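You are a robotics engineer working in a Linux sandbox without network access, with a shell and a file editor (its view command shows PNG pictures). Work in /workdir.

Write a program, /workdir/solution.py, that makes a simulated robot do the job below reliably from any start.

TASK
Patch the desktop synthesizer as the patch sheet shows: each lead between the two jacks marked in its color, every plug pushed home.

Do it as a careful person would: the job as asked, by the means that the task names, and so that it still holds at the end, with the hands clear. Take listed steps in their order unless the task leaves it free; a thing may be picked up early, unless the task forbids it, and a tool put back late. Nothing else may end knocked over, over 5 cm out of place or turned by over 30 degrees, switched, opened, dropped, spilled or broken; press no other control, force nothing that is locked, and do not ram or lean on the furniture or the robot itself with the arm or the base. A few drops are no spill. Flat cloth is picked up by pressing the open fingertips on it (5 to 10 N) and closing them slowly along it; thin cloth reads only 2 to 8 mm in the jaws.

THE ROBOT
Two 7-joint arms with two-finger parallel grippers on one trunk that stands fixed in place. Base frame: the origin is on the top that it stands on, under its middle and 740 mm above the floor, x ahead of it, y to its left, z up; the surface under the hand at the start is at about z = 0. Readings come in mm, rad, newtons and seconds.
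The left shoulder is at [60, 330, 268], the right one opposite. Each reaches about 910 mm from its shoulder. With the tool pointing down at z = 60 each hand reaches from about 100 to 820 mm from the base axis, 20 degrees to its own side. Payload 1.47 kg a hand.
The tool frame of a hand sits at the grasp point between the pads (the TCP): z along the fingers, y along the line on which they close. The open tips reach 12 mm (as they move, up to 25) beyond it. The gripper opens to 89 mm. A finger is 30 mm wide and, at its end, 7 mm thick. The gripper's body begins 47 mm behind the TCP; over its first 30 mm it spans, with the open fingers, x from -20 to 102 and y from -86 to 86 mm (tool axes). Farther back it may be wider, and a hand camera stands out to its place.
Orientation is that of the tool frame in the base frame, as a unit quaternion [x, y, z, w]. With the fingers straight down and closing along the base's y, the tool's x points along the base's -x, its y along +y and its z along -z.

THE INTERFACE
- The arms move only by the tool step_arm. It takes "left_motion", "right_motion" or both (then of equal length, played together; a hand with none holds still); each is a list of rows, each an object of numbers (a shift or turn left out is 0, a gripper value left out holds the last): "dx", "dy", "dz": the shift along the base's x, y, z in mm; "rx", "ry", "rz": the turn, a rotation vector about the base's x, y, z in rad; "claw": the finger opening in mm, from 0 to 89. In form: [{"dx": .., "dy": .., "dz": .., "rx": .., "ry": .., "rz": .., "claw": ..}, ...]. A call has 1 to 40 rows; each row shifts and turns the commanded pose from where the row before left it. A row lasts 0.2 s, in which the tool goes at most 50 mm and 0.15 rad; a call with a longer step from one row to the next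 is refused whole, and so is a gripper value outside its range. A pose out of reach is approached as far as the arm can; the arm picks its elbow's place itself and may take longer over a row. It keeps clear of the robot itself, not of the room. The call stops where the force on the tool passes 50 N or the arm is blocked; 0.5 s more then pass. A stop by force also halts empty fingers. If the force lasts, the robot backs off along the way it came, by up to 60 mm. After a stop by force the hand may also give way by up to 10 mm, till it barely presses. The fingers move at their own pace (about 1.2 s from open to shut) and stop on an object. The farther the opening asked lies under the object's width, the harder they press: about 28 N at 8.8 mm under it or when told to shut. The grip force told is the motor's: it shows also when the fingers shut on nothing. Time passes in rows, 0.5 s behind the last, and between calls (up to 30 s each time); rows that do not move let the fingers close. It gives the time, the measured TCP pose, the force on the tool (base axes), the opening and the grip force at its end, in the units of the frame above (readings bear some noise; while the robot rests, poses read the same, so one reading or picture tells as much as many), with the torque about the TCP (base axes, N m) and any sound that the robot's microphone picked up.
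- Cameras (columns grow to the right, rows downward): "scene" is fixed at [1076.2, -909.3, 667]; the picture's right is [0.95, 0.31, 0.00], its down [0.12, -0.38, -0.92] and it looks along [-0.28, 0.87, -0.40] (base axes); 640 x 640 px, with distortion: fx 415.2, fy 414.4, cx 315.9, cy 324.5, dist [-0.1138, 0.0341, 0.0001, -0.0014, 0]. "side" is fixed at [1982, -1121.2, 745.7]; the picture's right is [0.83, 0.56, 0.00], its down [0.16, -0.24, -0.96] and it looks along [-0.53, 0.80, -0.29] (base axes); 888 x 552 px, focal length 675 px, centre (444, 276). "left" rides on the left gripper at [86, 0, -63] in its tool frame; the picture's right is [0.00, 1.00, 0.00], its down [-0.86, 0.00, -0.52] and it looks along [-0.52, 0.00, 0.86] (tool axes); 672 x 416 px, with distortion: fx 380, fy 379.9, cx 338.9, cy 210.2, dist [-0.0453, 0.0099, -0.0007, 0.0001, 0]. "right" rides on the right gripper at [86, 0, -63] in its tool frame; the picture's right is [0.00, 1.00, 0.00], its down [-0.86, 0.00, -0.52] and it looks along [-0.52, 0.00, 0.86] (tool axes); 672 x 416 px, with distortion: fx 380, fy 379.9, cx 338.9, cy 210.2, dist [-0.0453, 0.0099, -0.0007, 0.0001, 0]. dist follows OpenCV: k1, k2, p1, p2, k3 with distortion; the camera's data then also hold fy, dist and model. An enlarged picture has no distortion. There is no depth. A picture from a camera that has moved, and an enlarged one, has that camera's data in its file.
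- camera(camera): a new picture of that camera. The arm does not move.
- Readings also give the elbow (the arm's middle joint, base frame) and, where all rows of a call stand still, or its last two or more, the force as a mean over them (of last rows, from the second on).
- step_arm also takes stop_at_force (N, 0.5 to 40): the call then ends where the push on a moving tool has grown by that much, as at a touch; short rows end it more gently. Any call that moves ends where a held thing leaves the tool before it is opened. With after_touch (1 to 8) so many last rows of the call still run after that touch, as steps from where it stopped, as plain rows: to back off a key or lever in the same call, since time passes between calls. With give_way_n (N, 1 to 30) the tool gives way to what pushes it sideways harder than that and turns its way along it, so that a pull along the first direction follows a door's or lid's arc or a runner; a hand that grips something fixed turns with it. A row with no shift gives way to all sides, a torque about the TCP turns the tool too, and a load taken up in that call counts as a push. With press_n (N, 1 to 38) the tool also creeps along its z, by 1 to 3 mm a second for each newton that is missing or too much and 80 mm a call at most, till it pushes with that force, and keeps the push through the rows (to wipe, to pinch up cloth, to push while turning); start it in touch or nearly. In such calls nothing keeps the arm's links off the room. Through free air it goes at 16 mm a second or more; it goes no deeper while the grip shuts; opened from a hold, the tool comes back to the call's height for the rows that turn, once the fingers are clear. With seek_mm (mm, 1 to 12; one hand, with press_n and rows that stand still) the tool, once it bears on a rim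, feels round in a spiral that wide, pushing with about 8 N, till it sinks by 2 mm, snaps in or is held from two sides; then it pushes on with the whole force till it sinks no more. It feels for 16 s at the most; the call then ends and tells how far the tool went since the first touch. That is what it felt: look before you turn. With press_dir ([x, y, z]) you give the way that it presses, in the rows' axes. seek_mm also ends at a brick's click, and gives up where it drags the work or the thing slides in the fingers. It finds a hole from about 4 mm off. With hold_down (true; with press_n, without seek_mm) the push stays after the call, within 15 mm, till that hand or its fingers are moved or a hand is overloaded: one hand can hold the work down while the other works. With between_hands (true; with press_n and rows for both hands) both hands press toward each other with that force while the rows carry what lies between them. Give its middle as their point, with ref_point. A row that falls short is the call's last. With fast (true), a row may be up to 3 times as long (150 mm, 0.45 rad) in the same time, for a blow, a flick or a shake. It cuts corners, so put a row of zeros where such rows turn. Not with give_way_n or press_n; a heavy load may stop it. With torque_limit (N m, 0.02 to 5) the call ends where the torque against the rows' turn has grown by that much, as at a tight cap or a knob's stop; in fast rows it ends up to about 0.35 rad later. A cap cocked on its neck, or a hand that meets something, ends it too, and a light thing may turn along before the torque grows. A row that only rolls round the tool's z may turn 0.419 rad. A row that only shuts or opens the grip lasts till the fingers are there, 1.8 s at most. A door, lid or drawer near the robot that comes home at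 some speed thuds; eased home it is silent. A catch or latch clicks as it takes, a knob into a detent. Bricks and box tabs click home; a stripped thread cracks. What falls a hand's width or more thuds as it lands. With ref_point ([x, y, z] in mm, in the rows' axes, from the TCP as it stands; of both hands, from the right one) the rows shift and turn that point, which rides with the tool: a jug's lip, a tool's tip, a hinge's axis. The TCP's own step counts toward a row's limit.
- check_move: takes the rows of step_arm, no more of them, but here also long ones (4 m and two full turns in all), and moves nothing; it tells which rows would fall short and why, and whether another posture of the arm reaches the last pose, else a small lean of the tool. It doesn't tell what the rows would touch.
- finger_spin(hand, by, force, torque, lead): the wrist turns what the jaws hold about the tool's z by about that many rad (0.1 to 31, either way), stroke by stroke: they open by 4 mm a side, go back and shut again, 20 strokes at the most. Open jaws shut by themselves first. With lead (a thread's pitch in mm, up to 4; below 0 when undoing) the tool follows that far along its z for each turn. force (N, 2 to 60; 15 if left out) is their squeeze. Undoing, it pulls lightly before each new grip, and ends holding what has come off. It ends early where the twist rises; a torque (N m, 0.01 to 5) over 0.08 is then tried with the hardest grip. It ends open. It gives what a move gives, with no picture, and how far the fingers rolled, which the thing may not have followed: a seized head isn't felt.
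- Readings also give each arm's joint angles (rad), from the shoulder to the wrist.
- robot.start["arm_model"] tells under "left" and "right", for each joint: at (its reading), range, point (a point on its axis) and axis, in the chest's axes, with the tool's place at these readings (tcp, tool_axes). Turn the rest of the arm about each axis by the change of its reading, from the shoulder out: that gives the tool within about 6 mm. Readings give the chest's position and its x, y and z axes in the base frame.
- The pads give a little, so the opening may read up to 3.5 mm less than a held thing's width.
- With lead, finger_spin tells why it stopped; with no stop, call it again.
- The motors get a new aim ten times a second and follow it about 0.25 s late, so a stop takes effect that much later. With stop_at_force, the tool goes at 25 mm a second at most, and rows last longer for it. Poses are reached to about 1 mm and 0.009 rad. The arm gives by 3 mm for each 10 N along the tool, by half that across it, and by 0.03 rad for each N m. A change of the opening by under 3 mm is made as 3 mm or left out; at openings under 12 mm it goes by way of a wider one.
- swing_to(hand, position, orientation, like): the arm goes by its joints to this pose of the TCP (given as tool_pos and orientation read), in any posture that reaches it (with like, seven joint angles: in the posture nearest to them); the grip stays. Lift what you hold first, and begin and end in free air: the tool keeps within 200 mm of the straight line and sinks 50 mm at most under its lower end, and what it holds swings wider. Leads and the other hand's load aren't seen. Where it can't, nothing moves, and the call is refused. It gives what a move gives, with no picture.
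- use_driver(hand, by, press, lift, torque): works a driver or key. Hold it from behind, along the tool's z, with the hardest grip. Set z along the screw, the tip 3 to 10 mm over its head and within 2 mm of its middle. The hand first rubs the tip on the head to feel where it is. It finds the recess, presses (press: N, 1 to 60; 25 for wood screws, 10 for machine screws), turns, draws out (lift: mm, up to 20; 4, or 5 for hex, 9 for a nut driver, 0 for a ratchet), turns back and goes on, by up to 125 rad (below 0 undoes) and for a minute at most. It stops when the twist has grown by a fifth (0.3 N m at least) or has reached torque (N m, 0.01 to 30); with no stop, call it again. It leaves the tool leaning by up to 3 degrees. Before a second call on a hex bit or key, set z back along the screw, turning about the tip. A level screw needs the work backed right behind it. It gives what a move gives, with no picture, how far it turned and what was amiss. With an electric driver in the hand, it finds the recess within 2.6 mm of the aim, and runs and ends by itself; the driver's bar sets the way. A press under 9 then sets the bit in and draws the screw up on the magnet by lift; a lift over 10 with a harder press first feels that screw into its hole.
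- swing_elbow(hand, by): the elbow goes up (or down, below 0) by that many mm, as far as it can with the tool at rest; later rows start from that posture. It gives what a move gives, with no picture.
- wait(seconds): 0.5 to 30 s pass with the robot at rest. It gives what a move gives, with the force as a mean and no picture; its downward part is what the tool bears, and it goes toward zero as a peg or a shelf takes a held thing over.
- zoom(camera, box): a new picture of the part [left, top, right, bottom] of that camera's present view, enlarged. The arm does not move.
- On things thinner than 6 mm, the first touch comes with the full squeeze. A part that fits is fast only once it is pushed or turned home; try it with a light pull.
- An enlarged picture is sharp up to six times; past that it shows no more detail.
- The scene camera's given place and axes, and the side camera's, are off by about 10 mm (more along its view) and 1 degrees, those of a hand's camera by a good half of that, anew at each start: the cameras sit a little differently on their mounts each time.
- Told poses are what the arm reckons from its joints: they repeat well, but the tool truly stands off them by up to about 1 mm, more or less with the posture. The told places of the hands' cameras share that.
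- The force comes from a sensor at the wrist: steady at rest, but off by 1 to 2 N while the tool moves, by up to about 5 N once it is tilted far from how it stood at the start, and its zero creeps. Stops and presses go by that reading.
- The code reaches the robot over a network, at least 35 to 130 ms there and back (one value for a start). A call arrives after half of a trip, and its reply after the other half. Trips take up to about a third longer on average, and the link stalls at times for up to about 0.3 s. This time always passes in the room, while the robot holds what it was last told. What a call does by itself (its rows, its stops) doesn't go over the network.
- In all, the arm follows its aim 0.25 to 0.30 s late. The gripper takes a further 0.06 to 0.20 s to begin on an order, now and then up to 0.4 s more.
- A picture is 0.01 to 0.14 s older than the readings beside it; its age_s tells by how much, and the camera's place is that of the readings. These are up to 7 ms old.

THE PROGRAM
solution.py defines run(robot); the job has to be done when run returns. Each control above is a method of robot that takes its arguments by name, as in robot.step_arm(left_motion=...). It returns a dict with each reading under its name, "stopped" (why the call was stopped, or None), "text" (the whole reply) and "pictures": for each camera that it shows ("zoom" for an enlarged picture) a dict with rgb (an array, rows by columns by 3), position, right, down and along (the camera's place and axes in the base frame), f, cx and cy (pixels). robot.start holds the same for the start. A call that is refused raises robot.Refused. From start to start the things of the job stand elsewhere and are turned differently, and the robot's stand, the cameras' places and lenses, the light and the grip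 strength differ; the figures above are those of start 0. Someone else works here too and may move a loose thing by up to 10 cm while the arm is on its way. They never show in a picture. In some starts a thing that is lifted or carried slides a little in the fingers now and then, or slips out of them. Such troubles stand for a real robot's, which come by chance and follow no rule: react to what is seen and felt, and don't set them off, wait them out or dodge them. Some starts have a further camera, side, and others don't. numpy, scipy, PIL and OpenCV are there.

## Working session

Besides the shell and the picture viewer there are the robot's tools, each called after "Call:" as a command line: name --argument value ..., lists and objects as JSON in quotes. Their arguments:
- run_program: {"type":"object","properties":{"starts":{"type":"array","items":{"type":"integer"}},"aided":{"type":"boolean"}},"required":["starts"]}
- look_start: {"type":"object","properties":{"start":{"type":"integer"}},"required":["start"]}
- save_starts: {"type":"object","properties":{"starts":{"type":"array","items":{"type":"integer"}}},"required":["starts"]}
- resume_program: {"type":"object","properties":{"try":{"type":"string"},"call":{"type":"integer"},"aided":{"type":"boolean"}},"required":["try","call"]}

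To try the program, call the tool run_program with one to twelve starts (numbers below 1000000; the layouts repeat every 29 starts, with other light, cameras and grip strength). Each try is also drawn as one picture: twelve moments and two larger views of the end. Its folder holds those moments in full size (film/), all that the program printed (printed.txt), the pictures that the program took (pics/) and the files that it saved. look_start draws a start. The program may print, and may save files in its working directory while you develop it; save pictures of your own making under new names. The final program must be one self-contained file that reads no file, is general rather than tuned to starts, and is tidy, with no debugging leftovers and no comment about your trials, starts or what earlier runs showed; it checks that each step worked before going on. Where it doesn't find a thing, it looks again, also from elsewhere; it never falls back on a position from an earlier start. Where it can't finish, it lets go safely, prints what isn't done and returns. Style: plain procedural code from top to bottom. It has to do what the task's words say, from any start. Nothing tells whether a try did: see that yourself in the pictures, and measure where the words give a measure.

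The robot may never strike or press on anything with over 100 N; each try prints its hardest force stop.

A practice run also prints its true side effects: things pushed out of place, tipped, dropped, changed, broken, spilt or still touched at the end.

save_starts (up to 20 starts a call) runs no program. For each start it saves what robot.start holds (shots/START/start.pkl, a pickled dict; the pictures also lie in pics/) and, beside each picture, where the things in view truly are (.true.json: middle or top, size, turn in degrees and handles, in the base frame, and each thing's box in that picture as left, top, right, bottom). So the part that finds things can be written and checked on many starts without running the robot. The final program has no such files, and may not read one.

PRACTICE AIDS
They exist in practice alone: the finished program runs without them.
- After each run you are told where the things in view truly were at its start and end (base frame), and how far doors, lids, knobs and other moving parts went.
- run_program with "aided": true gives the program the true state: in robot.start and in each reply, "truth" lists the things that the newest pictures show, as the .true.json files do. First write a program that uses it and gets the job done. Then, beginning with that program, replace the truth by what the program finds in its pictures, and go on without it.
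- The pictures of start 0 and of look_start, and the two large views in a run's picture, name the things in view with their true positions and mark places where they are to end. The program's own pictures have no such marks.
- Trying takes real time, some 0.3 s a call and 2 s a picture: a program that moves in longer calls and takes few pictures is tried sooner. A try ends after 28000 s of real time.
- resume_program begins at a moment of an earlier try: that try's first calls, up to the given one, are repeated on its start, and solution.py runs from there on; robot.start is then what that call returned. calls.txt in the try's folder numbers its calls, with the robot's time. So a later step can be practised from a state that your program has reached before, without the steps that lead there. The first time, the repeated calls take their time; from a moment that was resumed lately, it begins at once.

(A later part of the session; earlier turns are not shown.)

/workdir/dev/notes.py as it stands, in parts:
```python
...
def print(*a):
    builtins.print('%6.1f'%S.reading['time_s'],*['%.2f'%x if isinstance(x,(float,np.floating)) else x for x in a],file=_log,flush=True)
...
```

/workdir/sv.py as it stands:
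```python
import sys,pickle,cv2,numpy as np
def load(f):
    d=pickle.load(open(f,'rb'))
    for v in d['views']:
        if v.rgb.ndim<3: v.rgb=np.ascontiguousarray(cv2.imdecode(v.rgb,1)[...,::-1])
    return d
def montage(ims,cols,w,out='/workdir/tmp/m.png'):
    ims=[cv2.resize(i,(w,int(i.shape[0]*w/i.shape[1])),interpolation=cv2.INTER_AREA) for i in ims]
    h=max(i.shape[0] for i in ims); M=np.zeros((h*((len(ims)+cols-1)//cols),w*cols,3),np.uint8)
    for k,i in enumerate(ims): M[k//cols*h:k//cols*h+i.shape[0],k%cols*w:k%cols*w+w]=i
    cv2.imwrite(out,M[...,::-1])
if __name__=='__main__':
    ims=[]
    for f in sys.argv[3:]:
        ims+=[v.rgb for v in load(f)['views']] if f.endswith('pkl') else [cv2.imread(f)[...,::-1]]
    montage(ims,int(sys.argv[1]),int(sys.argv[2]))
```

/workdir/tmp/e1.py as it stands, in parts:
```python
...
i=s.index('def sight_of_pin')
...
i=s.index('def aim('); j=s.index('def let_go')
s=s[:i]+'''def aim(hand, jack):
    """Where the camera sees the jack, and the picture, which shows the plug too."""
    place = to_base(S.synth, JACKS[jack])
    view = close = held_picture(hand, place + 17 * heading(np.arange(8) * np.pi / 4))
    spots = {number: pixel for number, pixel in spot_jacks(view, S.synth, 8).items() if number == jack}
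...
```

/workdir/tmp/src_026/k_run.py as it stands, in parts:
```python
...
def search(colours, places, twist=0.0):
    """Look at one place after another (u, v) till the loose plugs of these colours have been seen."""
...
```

View /workdir/tmp/m.png

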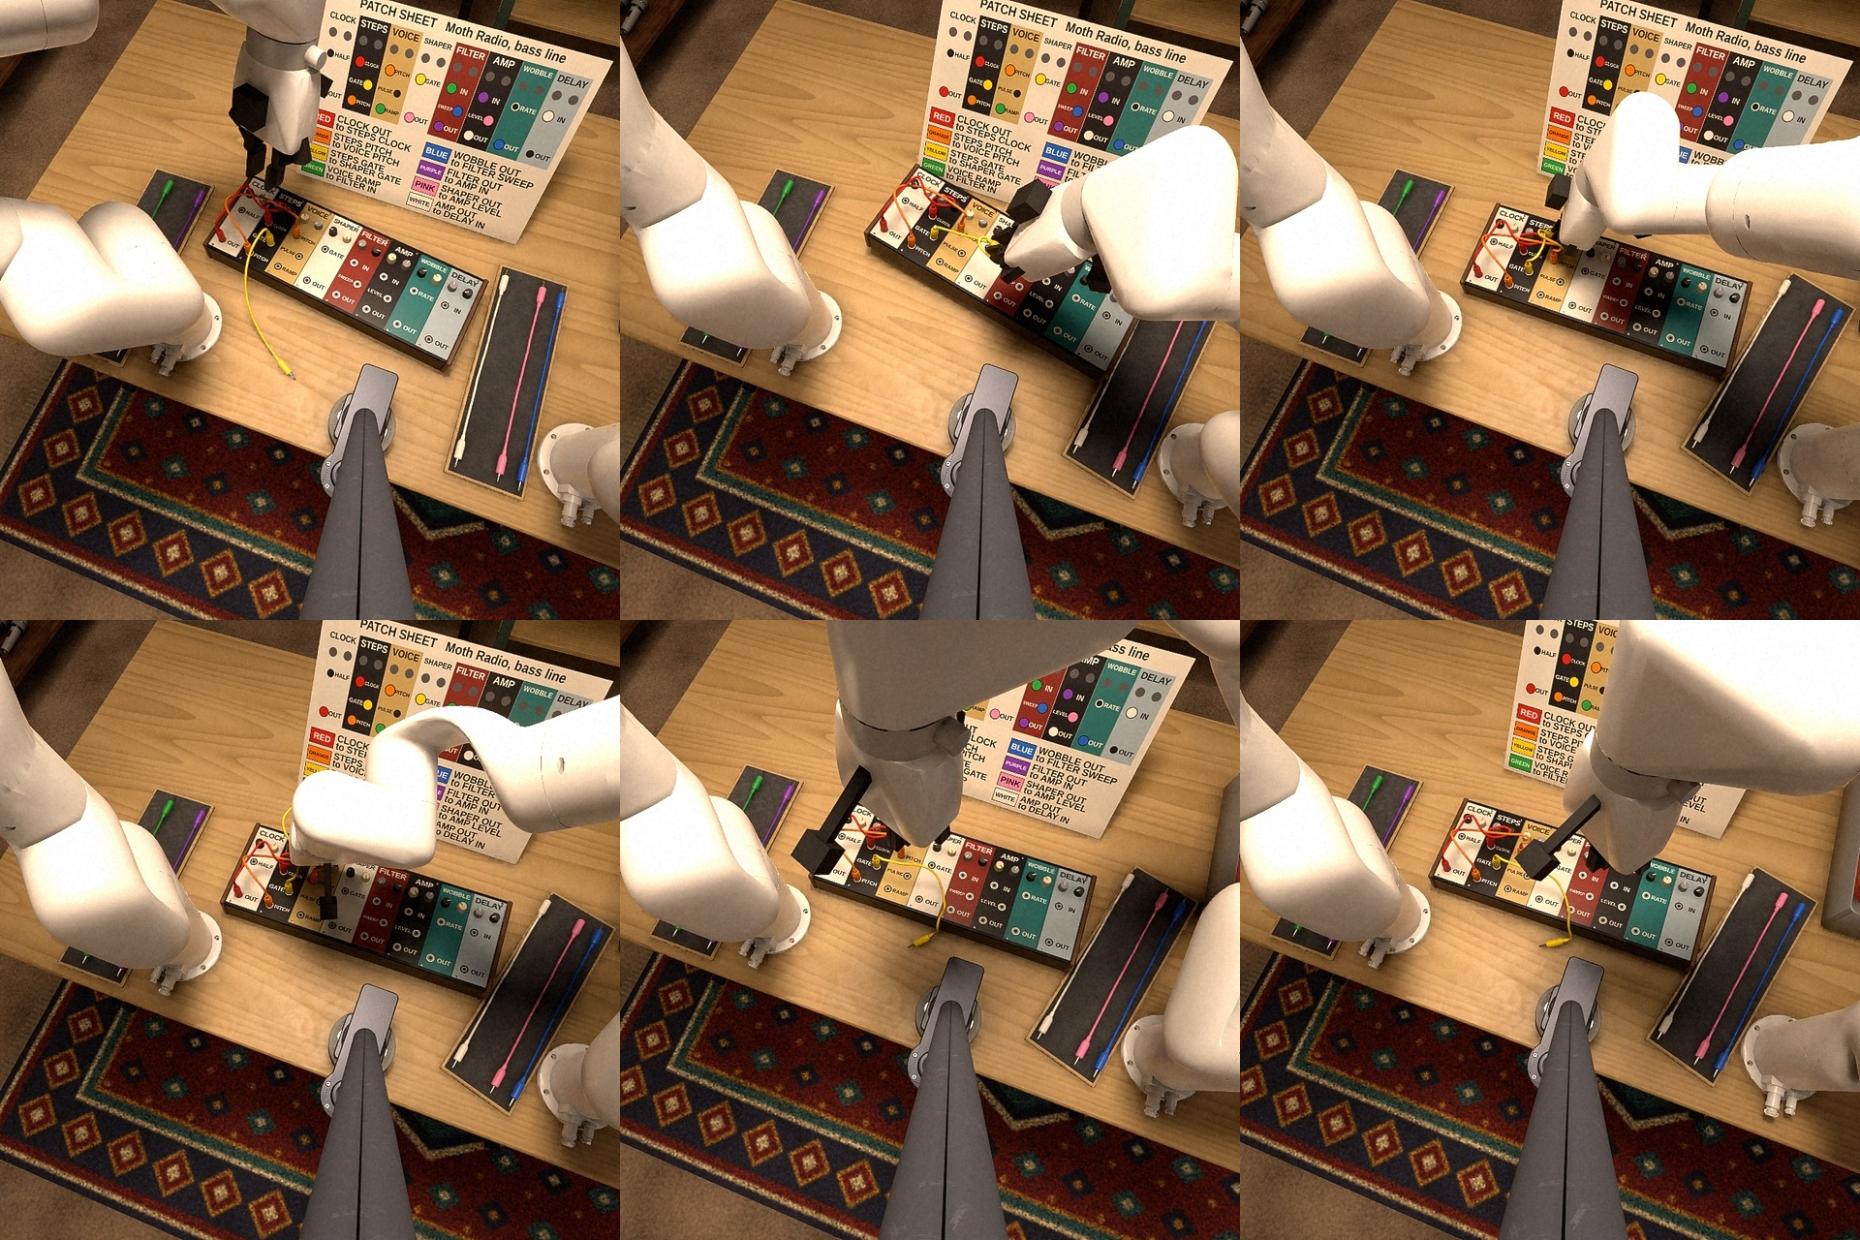

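```bash
cd /workdir && python3 -c "
import cv2,numpy as np
a=cv2.imread('runs/026_start33/s0765_yellow.jpg');b=cv2.imread('runs/026_start30/s0780_blue.jpg');print(a.shape,b.shape)
def c(i,x0,y0,x1,y1):
    h,w=i.shape[:2];return cv2.resize(i[int(y0*h):int(y1*h),int(x0*w):int(x1*w)],(900,760),interpolation=cv2.INTER_CUBIC)
cv2.imwrite('tmp/m.png',np.hstack([c(a,.36,.2,.9,.66),c(b,.15,.3,.7,.76)]))"
```

```text
(640, 640, 3) (640, 640, 3)
```

View /workdir/tmp/m.png

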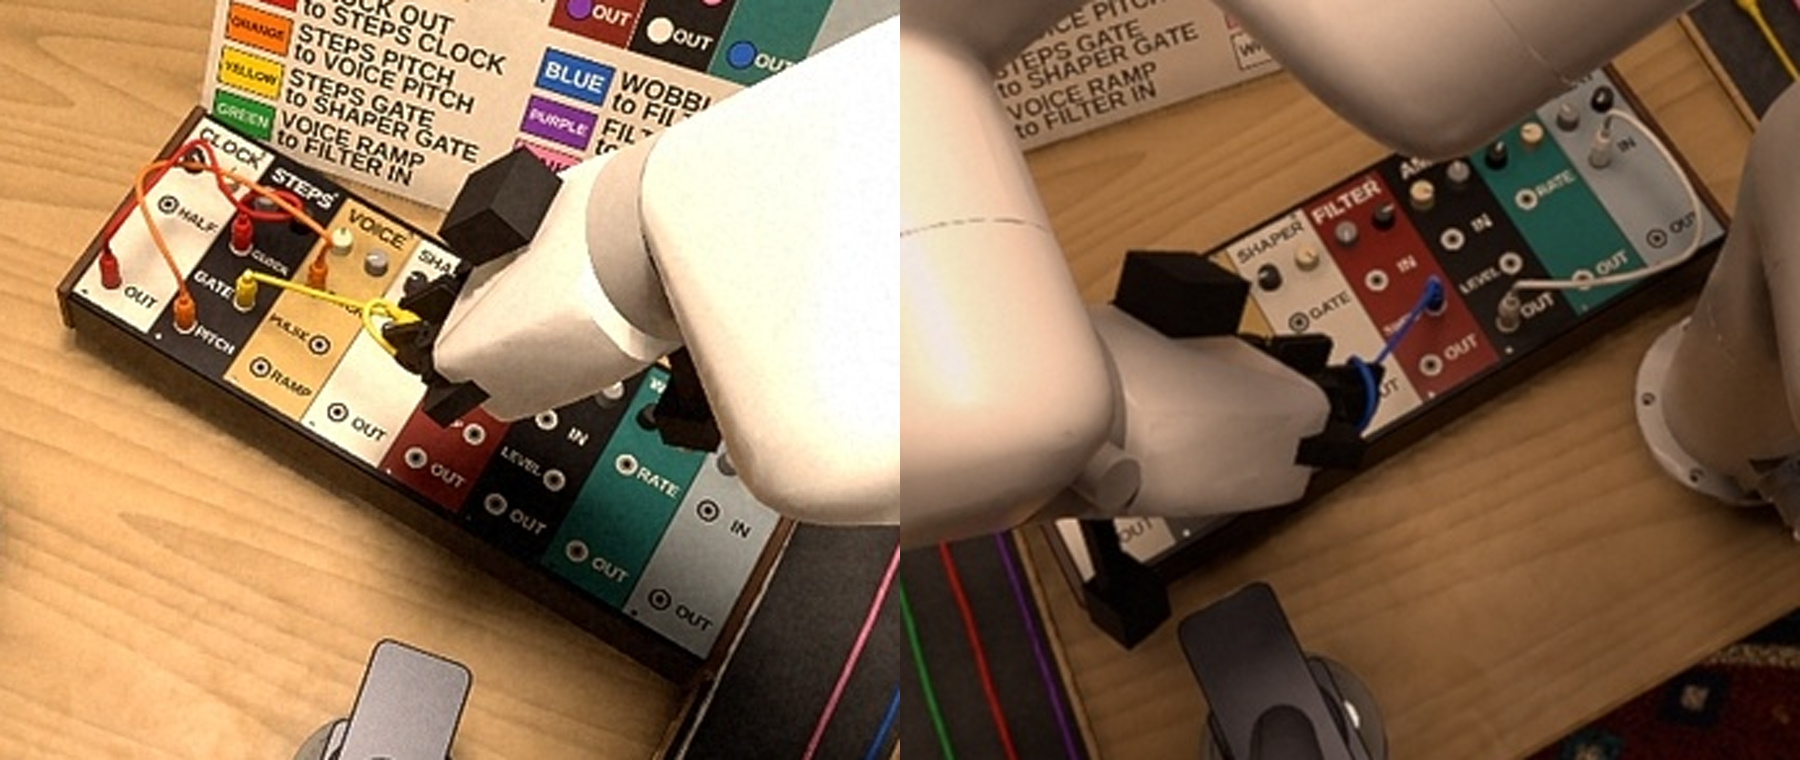

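```bash
cd /workdir && python3 - <<'E'
import re
for s in (30,31,33):
    L=open(f'runs/026_start{s}/log.txt').read().splitlines()
    i=0
    while i<len(L):
        if 'hole offset' in L[i]:
            j=i+1
            while j<len(L) and not re.search('hole offset|==|stuck|lead:',L[j]): j+=1
            B=L[i:j+1]; t=B[0].split()[0]
            g=lambda p:[re.sub(r'\s+',' ',l.split(p)[1]).strip() for l in B if p in l]
            arcs=[l for l in B if 'arc ' in l]
            pr=[l for l in B if ' press ' in l]
            sn=[l for l in pr if 'True' in l]
            f=lambda l:re.sub(r'\s+',' ',l.split(None,2)[2]).replace('[ ','[')
            print(s,t,'touch',g('touch ')[0].split()[0] if g('touch ') else '', 'pin',g('pin ')[:1],len(arcs),f(arcs[-1]) if arcs else '',g('caught ')[:1],g('from ')[:1],'SNAP '+f(sn[0])[:5] if sn else 'NO')
            i=j
        else: i+=1
E
```

```text
30 357.5 touch 24.5 pin ['2.10 [16.5 -0.1 36.2]'] 7 [1.3 0.2 31.7] F [-4.1 -0.5 2.4] w11.2 ['True sunk 0.98'] ['18.70'] SNAP 2.51 
30 458.2 touch 24.7 pin ['1.49 [17.4 -0.3 36.3]'] 7 [1.3 0.6 29.5] F [-2.3 0.4 2.9] w11.2 ['True sunk 4.08'] ['16.49'] SNAP 5.72 
30 536.1 touch 28.9 pin ['1.92 [14.6 -0.6 41.5]'] 6 [1.1 1. 30.9] F [-3.3 -0.1 2.5] w11.2 ['True sunk 3.14'] ['17.86'] SNAP 7.66 
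30 630.3 touch 22.7 pin ['1.66 [17.4 0.4 34. ]'] 8 [8.7 0.9 26.9] F [-1.6 0.3 4.2] w11.2 ['True sunk 5.67'] ['13.88'] NO
30 1131.3 touch 32.1 pin ['2.02 [-0.7 0.4 50.6]'] 1 [-0.2 -0.4 30. ] F [-0.3 -0.1 0.7] w11.7 ['False sunk 2.10'] ['17.04'] SNAP 5.17 
30 1245.1 touch 28.2 pin ['1.77 [12.4 -0.1 41.5]'] 5 [2.2 0.1 29.2] F [-3.7 0.4 1.6] w11.2 ['True sunk 3.00'] ['16.23'] SNAP 6.82 
30 1301.1 touch 26.3 pin ['1.83 [13.9 -0.1 39. ]'] 6 [1.2 -0.3 26.5] F [-4.5 -0.6 1.8] w11.2 ['True sunk 5.40'] ['13.53'] SNAP 4.36 
30 1423.5 touch 23.7 pin ['2.05 [17.4 -0.6 34.9]'] 7 [1.6 1.1 27.1] F [-4.2 0.1 2.3] w11.2 ['True sunk 5.84'] ['14.11'] SNAP 4.67 
30 1503.8 touch 24.6 pin ['1.69 [16. -0.9 36.5]'] 7 [1.6 0.3 28.6] F [-3.6 -0.1 3.2] w11.2 ['True sunk 3.75'] ['15.65'] SNAP 4.53 
30 1679.0 touch 24.0 pin ['2.13 [16.8 -0.5 35.4]'] 7 [1.3 0.7 31.6] F [-2.2 0.4 1.9] w11.2 ['True sunk 0.97'] ['18.64'] SNAP 6.36 
30 1741.4 touch 23.4 pin ['1.53 [15.4 -0.4 35.4]'] 6 [1.3 0.6 27.5] F [-4.3 -1.1 2.4] w11.2 ['True sunk 3.81'] ['14.53'] SNAP 5.24 
30 1867.8 touch 24.3 pin ['2.15 [16. 0.8 36.3]'] 7 [2. -1.2 32.5] F [-3.1 0.4 3.5] w11.2 ['True sunk -0.16'] ['19.48'] SNAP 5.51 
30 1934.2 touch 27.8 pin ['1.61 [14.4 -0.5 40.5]'] 6 [1.1 -0.1 29.5] F [-4.6 0.8 2.6] w11.2 ['True sunk 3.64'] ['16.51'] SNAP 5.03 
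30 2021.7 touch 27.9 pin ['2.16 [12.6 0.6 41.2]'] 6 [2. -0.4 31.1] F [-3.2 -0.9 2.8] w11.2 ['True sunk 1.10'] ['18.11'] SNAP 5.62 
30 2084.4 touch 25.4 pin ['1.75 [15.3 -0.6 37.7]'] 6 [1.5 0.2 27.5] F [-4.9 -0.6 1.7] w11.2 ['True sunk 4.89'] ['14.48'] SNAP 4.07 
30 2158.7 touch 27.3 pin ['2.08 [14.2 -0.4 40. ]'] 6 [2.3 0.5 28.5] F [-3.7 1. 3.2] w11.2 ['True sunk 4.20'] ['15.51'] SNAP 4.51 
30 2218.3 touch 25.6 pin ['2.30 [16. 0.6 37.5]'] 7 [1.5 -0.4 25.7] F [-6.1 -0.4 3.5] w11.2 ['True sunk 7.21'] ['12.71'] SNAP 2.13 
31 238.7 touch 29.9 pin ['2.15 [12.3 0.8 43.4]'] 5 [1.3 -1. 29.8] F [-3.4 0.4 2.6] w11.2 ['True sunk 3.56'] ['16.81'] SNAP 7.50 
31 294.9 touch 27.0 pin ['1.90 [15.6 0.3 39.3]'] 6 [2.3 -0.5 31.3] F [-3.5 -0.2 2.4] w11.2 ['True sunk 2.15'] ['18.35'] SNAP 5.90 
31 379.8 touch 28.4 pin ['1.68 [13.1 0.7 41.6]'] 5 [1.6 -0.5 29.4] F [-3.9 -0.7 1.4] w11.2 ['True sunk 3.38'] ['16.44'] SNAP 6.24 
31 436.7 touch 26.9 pin ['1.82 [14.2 -0.3 39.6]'] 6 [1.7 -0.1 27.9] F [-5.3 0. 1.7] w11.2 ['True sunk 4.53'] ['14.93'] SNAP 3.65 
31 521.1 touch 28.8 pin ['1.67 [14.1 -0.1 41.8]'] 6 [1.4 -0. 28.9] F [-3.4 0.6 3. ] w11.2 ['True sunk 4.73'] ['15.94'] SNAP 6.90 
31 585.6 touch 27.9 pin ['1.63 [12.5 -0.7 41.4]'] 6 [1.2 0.1 27. ] F [-3.7 -0.1 2.8] w11.2 ['True sunk 5.22'] ['13.97'] SNAP 4.63 
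31 677.6 touch 28.7 pin ['2.11 [14.1 0.7 41.4]'] 6 [2.3 -0.6 30.1] F [-4. -0.3 2.5] w11.2 ['True sunk 3.42'] ['17.05'] SNAP 6.81 
31 737.4 touch 27.2 pin ['1.85 [14.1 0. 39.9]'] 6 [1.2 -0.1 27.6] F [-4.7 -0. 1. ] w11.2 ['True sunk 4.99'] ['14.60'] SNAP 5.42 
31 825.8 touch 26.9 pin ['1.60 [14.2 0.1 39.6]'] 6 [1.5 0.4 25.9] F [-3.4 0.5 2.3] w11.2 ['True sunk 6.58'] ['12.90'] SNAP 3.07 
31 887.3 touch 28.1 pin ['1.67 [11.2 -1.3 42. ]'] 3 [-2.2 2. 27.7] F [0.1 1.2 0.4] w11.2 ['False sunk 3.91'] [] NO
31 904.3 touch 27.7 pin ['1.56 [11.8 -0.1 41.3]'] 5 [1.3 -0.5 27. ] F [-3.4 1.6 1.2] w11.2 ['True sunk 4.59'] ['14.04'] SNAP 1.59 
31 1004.0 touch 28.5 pin ['1.73 [14.2 0.3 41.2]'] 6 [1.6 0. 29.4] F [-3.8 0.4 1.8] w11.2 ['True sunk 4.02'] ['16.39'] SNAP 7.16 
31 1071.0 touch 27.3 pin ['1.73 [14.9 0.4 39.7]'] 6 [1.3 -0.8 28.9] F [-5. 1.5 1.8] w11.2 ['True sunk 4.25'] ['15.90'] SNAP 4.95 
31 1166.0 touch 26.7 pin ['1.73 [14.7 0.4 39.1]'] 6 [1.2 0.1 27.7] F [-2.9 0.6 1.9] w11.2 ['True sunk 4.92'] ['14.68'] SNAP 5.06 
31 1233.2 touch 26.5 pin ['1.88 [14.6 0.6 39. ]'] 6 [1.1 -0.5 26.6] F [-3.1 -1.6 4.9] w11.2 ['True sunk 5.84'] ['13.64'] NO
31 1331.5 touch 21.3 pin ['1.83 [18.8 0.4 31.9]'] 8 [2. -0.6 32.8] F [-4.5 -0.3 3.7] w11.2 ['True sunk 0.36'] ['19.84'] NO
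31 1370.1 touch 14.2 pin ['0.59 [11.7 0.3 27. ]'] 0  [] [] NO
31 1428.6 touch 26.6 pin ['1.69 [14.5 0.1 39.3]'] 6 [1.4 -0.6 28.2] F [-3.9 0.6 3.5] w11.2 ['True sunk 4.32'] ['15.22'] SNAP 5.53 
31 1523.6 touch 26.4 pin ['1.19 [10.2 -0.3 40.5]'] 3 [-2.3 -1. 26.3] F [0.2 0.6 2.7] w11.2 ['False sunk 3.56'] [] NO
31 1540.4 touch 26.3 pin ['1.29 [ 8.9 -0.2 40.9]'] 3 [-0.6 -0.4 26.3] F [0.3 0.9 2.9] w11.2 ['False sunk 2.91'] [] NO
31 1557.0 touch 26.0 pin ['1.26 [13.3 -0.4 38.9]'] 7 [1.1 0.1 26.9] F [-3.2 0.1 1.4] w11.2 ['True sunk 4.54'] ['13.87'] SNAP 3.51 
31 1621.9 touch 28.0 pin ['1.78 [13.4 0.4 41. ]'] 6 [1.4 0.1 28.6] F [-3.6 1.1 2.6] w11.2 ['True sunk 4.12'] ['15.59'] SNAP 6.10 
33 285.6 touch 22.4 pin ['1.97 [16. 0.4 34.1]'] 7 [1.4 -0.5 27.3] F [-4.4 0.7 2.5] w11.1 ['True sunk 4.01'] ['14.35'] SNAP 3.90 
33 354.6 touch 21.6 pin ['2.09 [17.2 0.3 32.8]'] 7 [1.1 -1.1 30.8] F [-5.7 0.7 2.1] w11.1 ['True sunk 1.23'] ['17.76'] SNAP 4.76 
33 507.0 touch 28.0 pin ['1.93 [14.1 0.1 40.8]'] 6 [1.4 -0.4 28.7] F [-4.2 1.5 1. ] w11.1 ['True sunk 4.45'] ['15.68'] SNAP 5.32 
33 574.9 touch 26.6 pin ['2.08 [13.4 0.5 39.5]'] 6 [2.3 -1.2 29.7] F [-6. 0.7 2.8] w11.1 ['True sunk 2.12'] ['16.71'] SNAP 4.35 
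33 673.6 touch 28.5 pin ['1.85 [12. 0.1 42.1]'] 5 [1.5 -0.1 29.7] F [-4.1 0.2 3. ] w11.1 ['True sunk 2.59'] ['16.71'] SNAP 6.34 
33 1531.9 touch 27.6 pin ['1.99 [13.8 -0.1 40.5]'] 6 [1.5 -0.7 29.5] F [-4.1 -0.2 2.6] w11.1 ['True sunk 3.19'] ['16.49'] SNAP 6.59 
33 1610.7 touch 23.0 pin ['1.59 [17.7 2. 34.2]'] 7 [1.4 -1.5 34.1] F [-3.2 2.2 4.1] w11.1 ['True sunk -1.12'] ['21.09'] NO
33 1716.9 touch 26.8 pin ['1.84 [14.1 1. 39.5]'] 6 [3. -1.5 26.9] F [-6.6 1.9 1.3] w11.1 ['True sunk 5.53'] ['13.86'] SNAP 4.20 
33 1945.9 touch 29.0 pin ['2.06 [10.6 0.1 43.1]'] 5 [1.2 -0.1 29.6] F [-3.1 -0.4 2.1] w11.1 ['True sunk 2.41'] ['16.56'] SNAP 7.05 
33 2029.1 touch 27.8 pin ['1.77 [13.1 0.5 41. ]'] 5 [1.7 -0.8 28.1] F [-4.5 0.7 3.5] w11.1 ['True sunk 4.37'] ['15.10'] SNAP 6.33 
33 2144.2 touch 24.7 pin ['2.09 [16.8 -0.2 36.3]'] 8 [2.2 -0.7 29.1] F [-5.7 -0.3 3.1] w11.1 ['True sunk 3.88'] ['16.11'] SNAP 2.52 
33 2217.3 touch 25.0 pin ['1.73 [15.4 0.9 37.1]'] 6 [1.1 -0.5 25.1] F [-5.8 1.6 2.3] w11.1 ['True sunk 7.09'] ['12.06'] SNAP 2.05 
33 2484.5 touch 27.6 pin ['2.04 [11.3 0.2 41.5]'] 5 [1.8 -0.3 29. ] F [-4.6 -0.3 3.2] w11.1 ['True sunk 2.42'] ['15.95'] SNAP 5.77 
33 2541.5 touch 26.3 pin ['1.98 [14.9 0.1 38.7]'] 6 [1.6 0.7 32.1] F [-2.9 1.4 3.3] w11.1 ['True sunk 0.48'] ['19.07'] NO
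33 2576.0 touch  pin ['did not meet the panel'] 0  [] [] NO
```

```bash
cd /workdir && f(){ awk -v a=$2 -v b=$3 '$1>=a && $1<=b' runs/026_start$1/log.txt | sed -E 's/ +/ /g; s/\[ /[/g' | cut -c1-110; echo; }; f 30 636 651; f 31 1233 1275 | awk 'NR<14 || NR%3==0';  f 31 1331 1372 | awk 'NR<14 || NR%3==0'; f 33 1610 1670 | awk 'NR<16|| NR%3==0'; f 33 2541 2582 | awk 'NR<14|| NR%3==0'
```

```text
 636.0 touch 22.7 F [0.2 -0.4 0.1] w11.2
 636.0 pin 1.66 [17.4 0.4 34. ]
 641.3 arc [-23.2 -0.1 19.9] F [-5.8 -0.7 3.3] w11.2
 642.7 arc [-22.5 -0.3 19.6] F [-8.1 0. 2.6] w11.2
 644.1 arc [-22.4 -0.4 19.8] F [-12.3 0.9 3.3] w11.2
 645.5 arc [-22.2 -0.5 20. ] F [-15.6 0.5 3. ] w11.2
 646.9 arc [-20.3 -0.2 21.2] F [-17.9 -1.5 5.5] w11.2
 648.2 arc [-13.1 -0.2 24.4] F [-14.3 -1.9 6.9] w11.2
 649.6 arc [-5.6 -0.2 26.3] F [-11.2 -0.7 3.7] w11.2
 651.0 arc [8.7 0.9 26.9] F [-1.6 0.3 4.2] w11.2
 651.0 caught True sunk 5.67
 651.0 from 13.88

1233.2 hole offset [0.3 0.1 0. ] 1
1238.2 touch 26.5 F [-1.2 -0.4 1.3] w11.2
1238.2 pin 1.88 [14.6 0.6 39. ]
1243.5 arc [-17.4 -0.6 25.7] F [-4.8 -1.2 3.4] w11.2
1244.9 arc [-12.5 0.2 26.7] F [-3.2 -0.4 4.9] w11.2
1246.2 arc [-8.2 -0.2 26.5] F [-2.8 -0.3 3.8] w11.2
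1247.6 arc [-3.7 -0.3 26.5] F [-2.5 -1.3 4.8] w11.2
1249.0 arc [0.8 -0.7 26.6] F [-2.7 -0.3 3. ] w11.2
1249.8 arc [1.1 -0.5 26.6] F [-3.1 -1.6 4.9] w11.2
1249.8 caught True sunk 5.84
1249.8 from 13.64
1250.6 press 12.94 [1. -1.8 6.8] False
1251.3 press 12.04 [2. -1.5 8.1] False
1252.9 press 9.11 [3.6 -1.5 10.1] False
1255.2 press 5.11 [2.6 -1.9 14.4] False
1257.6 press 0.74 [2.3 -1.9 18.2] False
1262.7 sideways [-2.6 1.8]
1268.1 press 7.75 [-1.2 -1.7 4.3] False
1270.4 press 7.19 [-0.8 -2.5 13.2] False
1272.7 press 4.06 [1.3 -2.2 17.7] False

1331.5 hole offset [0.5 -0.3 0. ] 1
1337.3 touch 21.3 F [-0.6 0. 1.1] w11.5
1337.3 pin 1.83 [18.8 0.4 31.9]
1342.6 arc [-24.3 0.3 19.5] F [-5.3 0.5 4. ] w11.5
1344.0 arc [-23.5 0.2 20.2] F [-9.3 -0.2 5.4] w11.5
1345.3 arc [-21.1 0.2 22.8] F [-10.8 -1.2 6.6] w11.5
1346.7 arc [-15.9 -0.4 27. ] F [-8.8 0.2 6.5] w11.2
1348.1 arc [-10.6 0.1 29.8] F [-7.5 -1. 6.9] w11.2
1349.5 arc [-4.5 -0.9 31.7] F [-5.1 1. 4.5] w11.2
1350.9 arc [-0.7 -0.8 32.6] F [-4.7 0.1 4.2] w11.2
1352.0 arc [2. -0.6 32.8] F [-4.5 -0.3 3.7] w11.2
1352.0 caught True sunk 0.36
1352.0 from 19.84
1353.6 press 19.85 [-1. -3.5 11.2] False
1356.0 press 19.69 [-1.5 -3.3 21. ] False
1358.3 press 14.43 [1.4 -4.7 23. ] False
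1360.6 press 4.13 [6.3 -7.8 16.1] False
1363.8 stuck F [-4.2 5. 4.7] w11.2

1610.7 hole offset [0.3 0.2 0. ] 1
1616.2 touch 23.0 F [-0.7 2.3 0.9] w11.1
1616.2 pin 1.59 [17.7 2. 34.2]
1621.6 arc [-22.4 -1.3 21.5] F [-5.2 0.8 4.6] w11.1
1623.0 arc [-21.5 -1.5 22.4] F [-7.9 1.3 4.8] w11.1
1624.4 arc [-18.9 -1.4 24.9] F [-10. 1.9 6.7] w11.1
1625.7 arc [-13.6 -1.2 28.9] F [-8.2 2.1 7.8] w11.1
1627.1 arc [-6.6 -1.4 32.5] F [-4.7 2.9 5.9] w11.1
1628.5 arc [-1.3 -1.6 34.1] F [-3.3 3.2 4.2] w11.1
1629.7 arc [1.4 -1.5 34.1] F [-3.2 2.2 4.1] w11.1
1629.7 caught True sunk -1.12
1629.7 from 21.09
1630.4 press 21.10 [2.2 -2. 7.4] False
1631.2 press 21.09 [1.1 -1.5 10.3] False
1632.0 press 20.93 [1.3 -2.2 13.7] False
1634.3 press 18.18 [7. -1.3 20.2] False
1636.6 press 1.76 [0. -2.3 4.1] False
1639.0 press 1.45 [0.1 -2. 14.4] False
1641.3 press 1.55 [0.6 -2.9 27.2] False
1643.6 press 1.54 [0. -0.5 29.6] False
1648.7 sideways [-1.1 3.1]
1654.0 press 6.96 [0.3 -1.2 5.7] False
1656.3 press 4.09 [1.5 -4.3 13.8] False
1658.6 press -0.25 [1.4 -2.7 16. ] False
1665.5 press 6.97 [0.4 -2.3 3.8] False
1667.8 press 2.71 [2.1 -2.7 7.6] False

2541.5 hole offset [0.8 -0.1 0. ] 1
2546.5 touch 26.3 F [-1.4 0.9 1.5] w11.1
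2546.5 pin 1.98 [14.9 0.1 38.7]
2551.8 arc [-18.1 -0.4 25.4] F [-8.7 2.9 4.5] w11.1
2553.1 arc [-13.7 -0.6 28.1] F [-10. 2.3 7.4] w11.1
2554.5 arc [-9.2 -0.5 30.3] F [-7.9 1.5 6.1] w11.1
2555.9 arc [-4.3 0.1 31.7] F [-5.4 0.6 4.4] w11.1
2557.3 arc [0.7 0.5 32. ] F [-2.9 1.6 4. ] w11.1
2558.1 arc [1.6 0.7 32.1] F [-2.9 1.4 3.3] w11.1
2558.1 caught True sunk 0.48
2558.1 from 19.07
2558.8 press 19.00 [1.8 1.8 7. ] False
2559.6 press 18.90 [0. 2.8 11.7] False
2561.2 press 18.30 [1.6 3.9 20.2] False
2563.5 press 13.94 [9. 3.5 23.1] False
2565.8 press 5.52 [5.6 0.4 18.7] False
2568.1 press -1.04 [4.1 1.3 21.2] False
2576.0 hole offset [0.8 0.1 0. ] 1
```

```bash
cd /workdir && f(){ awk -v a=$2 -v b=$3 '$1>=a && $1<=b' runs/026_start$1/log.txt | grep -E "arc|press|caught" | sed -E 's/ +/ /g; s/\[ /[/g; s/^ ?[0-9.]+ //; s/ w11.[0-9]//; s/ False//; s/press //' | tr '\n' ';' | cut -c1-900; echo; echo; }; f 30 368 388; f 30 1690 1709; f 30 1880 1900; f 30 2032 2050; f 33 367 386; f 31 1012 1035;  f 31 1080 1100; f 31 1176 1195; f 31 1438 1460; f 31 1249 1275; f 33 2557 2570
```

```text
arc [-20.6 0.3 23.1] F [-6.2 -0.9 2.6];arc [-17.7 -0.2 25.1] F [-10.2 0.3 7.4];arc [-13.1 -0.4 27.6] F [-8.1 0.9 7.3];arc [-7.9 -0.4 29.9] F [-5.7 1.2 4.6];arc [-3.9 -0.2 31.1] F [-4.7 1.5 2.8];arc [0.3 0. 31.6] F [-4. 0.9 1.9];arc [1.3 0.2 31.7] F [-4.1 -0.5 2.4];caught True sunk 0.98;18.76 [-1.8 -1.9 10.5];19.04 [-0.1 -3. 16.2];18.97 [-1.7 -1.4 22.2];17.45 [-1.7 -1. 24.2];9.20 [1.2 0.5 4.2];7.71 [-0.9 -0.3 8.8];6.91 [-1.1 0.6 11.9];4.65 [1.4 -0.4 12.8];2.51 [-0.5 0.1 12.3] True;2.18 [1.4 -0.6 14.9] True;


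arc [-17.6 -0. 25. ] F [-8.3 3.6 6.7];arc [-12.4 0.4 28.1] F [-5.7 1.1 5.1];arc [-7.9 0.7 29.8] F [-3.6 0.8 3.4];arc [-3.7 0.6 30.9] F [-3.6 1.3 4. ];arc [0.4 0.6 31.7] F [-2.8 1.6 4.3];arc [1.3 0.7 31.6] F [-2.2 0.4 1.9];caught True sunk 0.97;16.46 [-0.9 1.3 2.9];15.36 [-1.1 0.3 4.6];13.28 [0.8 -1.2 4.5];11.94 [-1.7 -1.1 8.2];11.02 [-0.5 -2.3 11.6];10.24 [-2.7 -2.1 14.7];8.22 [-0.4 -1.9 13.4];6.36 [-0.1 -0.1 13. ] True;5.96 [-0.7 -0.9 16. ] True;


arc [-17.5 -0.5 24.8] F [-8.3 -1.2 5.8];arc [-12.9 -0.1 27.9] F [-6.7 -1.5 7.2];arc [-8.2 -1. 30. ] F [-4.8 0.8 5.7];arc [-3.9 -1. 31.4] F [-3.9 0.2 4.4];arc [0.8 -0.9 32.3] F [-3.2 -0.3 4. ];arc [2. -1.2 32.5] F [-3.1 0.4 3.5];caught True sunk -0.16;19.25 [2.1 0.2 6.1];15.48 [-1.6 0.3 6.2];13.45 [1.8 0.3 6.1];12.41 [-0.6 -1.3 8. ];12.02 [-0.3 -1.8 11.4];10.95 [-0.3 -3.4 16.1];10.56 [-1.1 -3. 18.4];9.74 [-0.4 -2.8 21.2];8.18 [0.9 -1.2 19.7];5.51 [-2.3 -2.3 21.3] True;


arc [-12.4 0.2 27.6] F [-5.6 -2.3 3.9];arc [-8. -0.2 29.4] F [-4.8 -1.1 4.8];arc [-3.7 -0.4 30.5] F [-3.9 -1.5 5.3];arc [0.6 -0.6 30.9] F [-3.6 -0.4 3.9];arc [2. -0.4 31.1] F [-3.2 -0.9 2.8];caught True sunk 1.10;15.90 [-0.2 0.3 4.1];15.15 [1.1 -1.4 7. ];12.27 [0.8 0.5 5.8];11.83 [-0.9 -2.3 9.8];11.15 [-0.3 -3.3 13.6];10.67 [-0.7 -2.6 15.8];9.96 [0.8 -1.8 18.5];9.19 [0.5 -3.4 22.2];5.62 [0.2 0.9 16.5] True;


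arc [-20.9 -1.1 22.4] F [-9.5 0.7 2. ];arc [-17.9 -1. 24.7] F [-10.6 0.2 3.7];arc [-13.6 -1. 27. ] F [-9.1 0.1 4.8];arc [-8.3 -1.3 29.3] F [-7.2 -0. 4. ];arc [-3.8 -1.2 30.3] F [-6.2 0.6 3.6];arc [1.1 -1.1 30.8] F [-5.7 0.7 2.1];caught True sunk 1.23;14.81 [1.4 2.7 3.8];13.69 [0.7 0. 6.2];11.45 [0.8 0.6 5.2];10.99 [0.1 -1.6 8.9];10.29 [-0.2 -3.2 11.3];9.84 [-0.5 -3.3 13.3];9.34 [0. -2.2 15.1];8.98 [-0.3 -3.3 17.2];8.74 [-0.9 -3.2 19.9];4.76 [0.8 2. 15.3] True;


arc [-16.8 -0.4 26.1] F [-4.3 -0.5 4.5];arc [-13.2 -0.3 28. ] F [-4.3 0. 4.1];arc [-8.6 -0.3 29.4] F [-4.1 0.3 3.4];arc [-5.2 -0.2 29.8] F [-3.8 0.3 3.7];arc [-1.1 -0.4 29.5] F [-3.9 0.7 1.8];arc [1.6 0. 29.4] F [-3.8 0.4 1.8];caught True sunk 4.02;14.56 [-0.1 -3.1 3.2];12.72 [1.2 -1.4 4. ];11.99 [-1. -1.9 6. ];11.06 [-0.5 -1. 8.3];9.26 [-0.8 -1.2 10. ];7.16 [-1.2 -1.3 9.9] True;5.94 [-0.6 -0.4 11.8] True;5.94 [-1.2 -0.8 13.7] True;


arc [-19. -0.3 25.2] F [-5.1 -3.1 4.9];arc [-16.2 -0.5 26.6] F [-7.4 -0.2 3.8];arc [-12.1 -0.4 28.3] F [-7.4 -0.2 3.9];arc [-7.2 -0.8 29.3] F [-6.2 -0.2 2.7];arc [-2. -0.6 29.2] F [-5.3 0.6 3.2];arc [1.3 -0.8 28.9] F [-5. 1.5 1.8];caught True sunk 4.25;15.43 [0.7 -3.8 5.6];14.63 [-0.5 -3.6 8. ];13.26 [-0.1 -2.3 7.8];11.93 [-1.5 -2.2 10.4];11.95 [-1.1 -2.6 13.8];11.48 [-2.1 -2.4 16.7];10.98 [-1.6 -3.3 20.2];10.69 [-1.2 -3. 23.8];9.79 [-2.1 -2.4 25.8];9.70 [-0.8 -2.3 27. ];6.75 [1. -1. 21.7];4.95 [0.7 -0.8 23.8] True;


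arc [-16.4 -0.3 23.9] F [-2. 2.4 3.6];arc [-12. -0.2 25.6] F [-3.4 1.7 4.9];arc [-9.1 -0.2 26.9] F [-4.6 0.9 4.7];arc [-4.3 -0.1 27.8] F [-2.7 0.6 2.4];arc [-0.9 0.3 27.6] F [-2.8 0.5 1.8];arc [1.2 0.1 27.7] F [-2.9 0.6 1.9];caught True sunk 4.92;12.73 [-1.6 1.4 3.4];11.13 [-1.4 1.3 3.7];10.56 [0. 0.4 5.9];9.52 [-2. 0.1 8.4];8.52 [-1.5 0.6 10.1];8.00 [-0.4 0.2 12.7];5.06 [-0.2 -0.1 12.2] True;4.10 [-0.9 0.4 14.2] True;


arc [-17.3 0.1 24.5] F [-3.9 0.7 5.6];arc [-14.1 -0.1 25.7] F [-6.3 1. 6.4];arc [-9.2 0.1 27.7] F [-4.8 -0.3 4.5];arc [-5.8 -0.6 28.2] F [-4.3 0.3 4.1];arc [-1.3 -0.3 28.1] F [-4. -0.6 1.7];arc [1.4 -0.6 28.2] F [-3.9 0.6 3.5];caught True sunk 4.32;14.35 [-2.8 -1. 4.1];13.21 [-1.9 -1.1 4.8];11.27 [-2.3 -0.1 5.5];10.58 [-1.8 -1.6 8.9];9.77 [-2.6 -1. 10.9];9.07 [-2.4 -1.2 14.1];8.56 [-1.8 -1.1 15.8];5.53 [-1.3 -0.7 15.1] True;


arc [0.8 -0.7 26.6] F [-2.7 -0.3 3. ];arc [1.1 -0.5 26.6] F [-3.1 -1.6 4.9];caught True sunk 5.84;12.94 [1. -1.8 6.8];12.04 [2. -1.5 8.1];11.11 [2.7 -0.5 9.1];9.11 [3.6 -1.5 10.1];7.61 [3. -1. 11.1];6.61 [3.2 -1.4 12.4];5.11 [2.6 -1.9 14.4];4.21 [1.4 -1.6 16.9];2.64 [2.1 -1.6 17.5];0.74 [2.3 -1.9 18.2];-0.62 [2.8 -0.2 18.9];7.75 [-1.2 -1.7 4.3];7.71 [-2.6 -1.2 8. ];7.65 [-2.2 -2.1 11.3];7.19 [-0.8 -2.5 13.2];6.82 [-1.2 -2. 17. ];5.72 [-0.5 -2.7 18.6];4.06 [1.3 -2.2 17.7];2.79 [1.7 -0.8 19.1];0.39 [3.2 0.2 17.4];


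arc [0.7 0.5 32. ] F [-2.9 1.6 4. ];arc [1.6 0.7 32.1] F [-2.9 1.4 3.3];caught True sunk 0.48;19.00 [1.8 1.8 7. ];18.90 [0. 2.8 11.7];18.54 [0.5 3.6 16.1];18.30 [1.6 3.9 20.2];17.88 [3.9 3.2 23.7];16.24 [7.2 3.6 25.1];13.94 [9. 3.5 23.1];9.83 [7.7 0.7 18.4];6.86 [6. 1. 16.8];5.52 [5.6 0.4 18.7];3.19 [4.6 2.9 21. ];1.39 [4.9 0.9 20.1];-1.04 [4.1 1.3 21.2];
```

```bash
cd /workdir && ls runs/026_start31/*.jpg | xargs -n1 basename | tr '\n' ' '; awk '$1>=840 && $1<=860' runs/026_start31/log.txt | tail -5; awk '$2>=848 && $2<=858' runs/026_start31/calls.txt; awk '$1>=1800 && $1<=1900' runs/026_start31/log.txt | cut -c1-140
```

```text
s0265_red.jpg s0326_red.jpg s0408_orange.jpg s0468_orange.jpg s0550_yellow.jpg s0615_yellow.jpg s0708_green.jpg s0767_green.jpg s0857_pink.jpg s0934_pink.jpg s1033_purple.jpg s1104_purple.jpg s1197_blue.jpg s1286_fail_blue.jpg s1377_fail_blue.jpg s1459_blue.jpg s1587_white.jpg s1651_white.jpg s1759_fail_green.jpg s1793_fail_green.jpg s1826_fail_green.jpg s1879_fail_green.jpg s2021_fail_green.jpg s2159_fail_green.jpg s2303_fail_green.jpg s2447_fail_green.jpg s2589_fail_green.jpg  849.0     press 2.83 [-0.4  0.7 12.5] True
 849.8     press 2.83 [-2.9  1.6 15.4] True
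 854.0   SOUND ['heard: pop']
 857.5   == pink 9 real 1447 cpu 80
 857.5   plan pink l j14 0.4 t55 r0 yaw 0 H 135 
627 848.3 s step_arm
628 849.0 s step_arm
629 849.8 s step_arm
630 850.6 s step_arm
631 851.4 s step_arm
632 852.8 s step_arm
633 854.0 s step_arm
634 856.5 s step_arm
635 857.5 s step_arm
636 857.6 s zoom
1812.0   found green 0.88 [-161.1 -108.4  -43.6] [-1.   0.2 -0.1]
1812.0   plan green r j7 3.1 t68 r-17 yaw -100 H 222 
1826.6   seen 0.90 [-160.3 -108.4  -43.4] yaw 171 dip -3 off 0 err [-2.2  0.2  1.1] 3 deg
1826.6 The green lead: no way to take a plug of the green lead
1826.6   == fail_green 15 real 3605 cpu 148
1831.8   pull green r j7 3.8 t20 r0 yaw -60 H 540 rest [-294   18  -41] 160
1854.5   picked  F [-1.3  2.1  0.5] w11.2
1854.5   SOUND ['heard: pop']
1879.4 The green lead: the jack is not where it was
1879.4   == fail_green 14 real 3887 cpu 156
1897.5   found green 0.74 [-143.8   28.7    9. ] [-0.1  1.  -0.1]
```

```bash
cd /workdir && R=runs/026_start31; python3 sv.py 3 620 $R/s0767_green.jpg $R/s0857_pink.jpg $R/s1286_fail_blue.jpg $R/s1651_white.jpg $R/s1879_fail_green.jpg $R/s2021_fail_green.jpg
```

```text
(no output)
```

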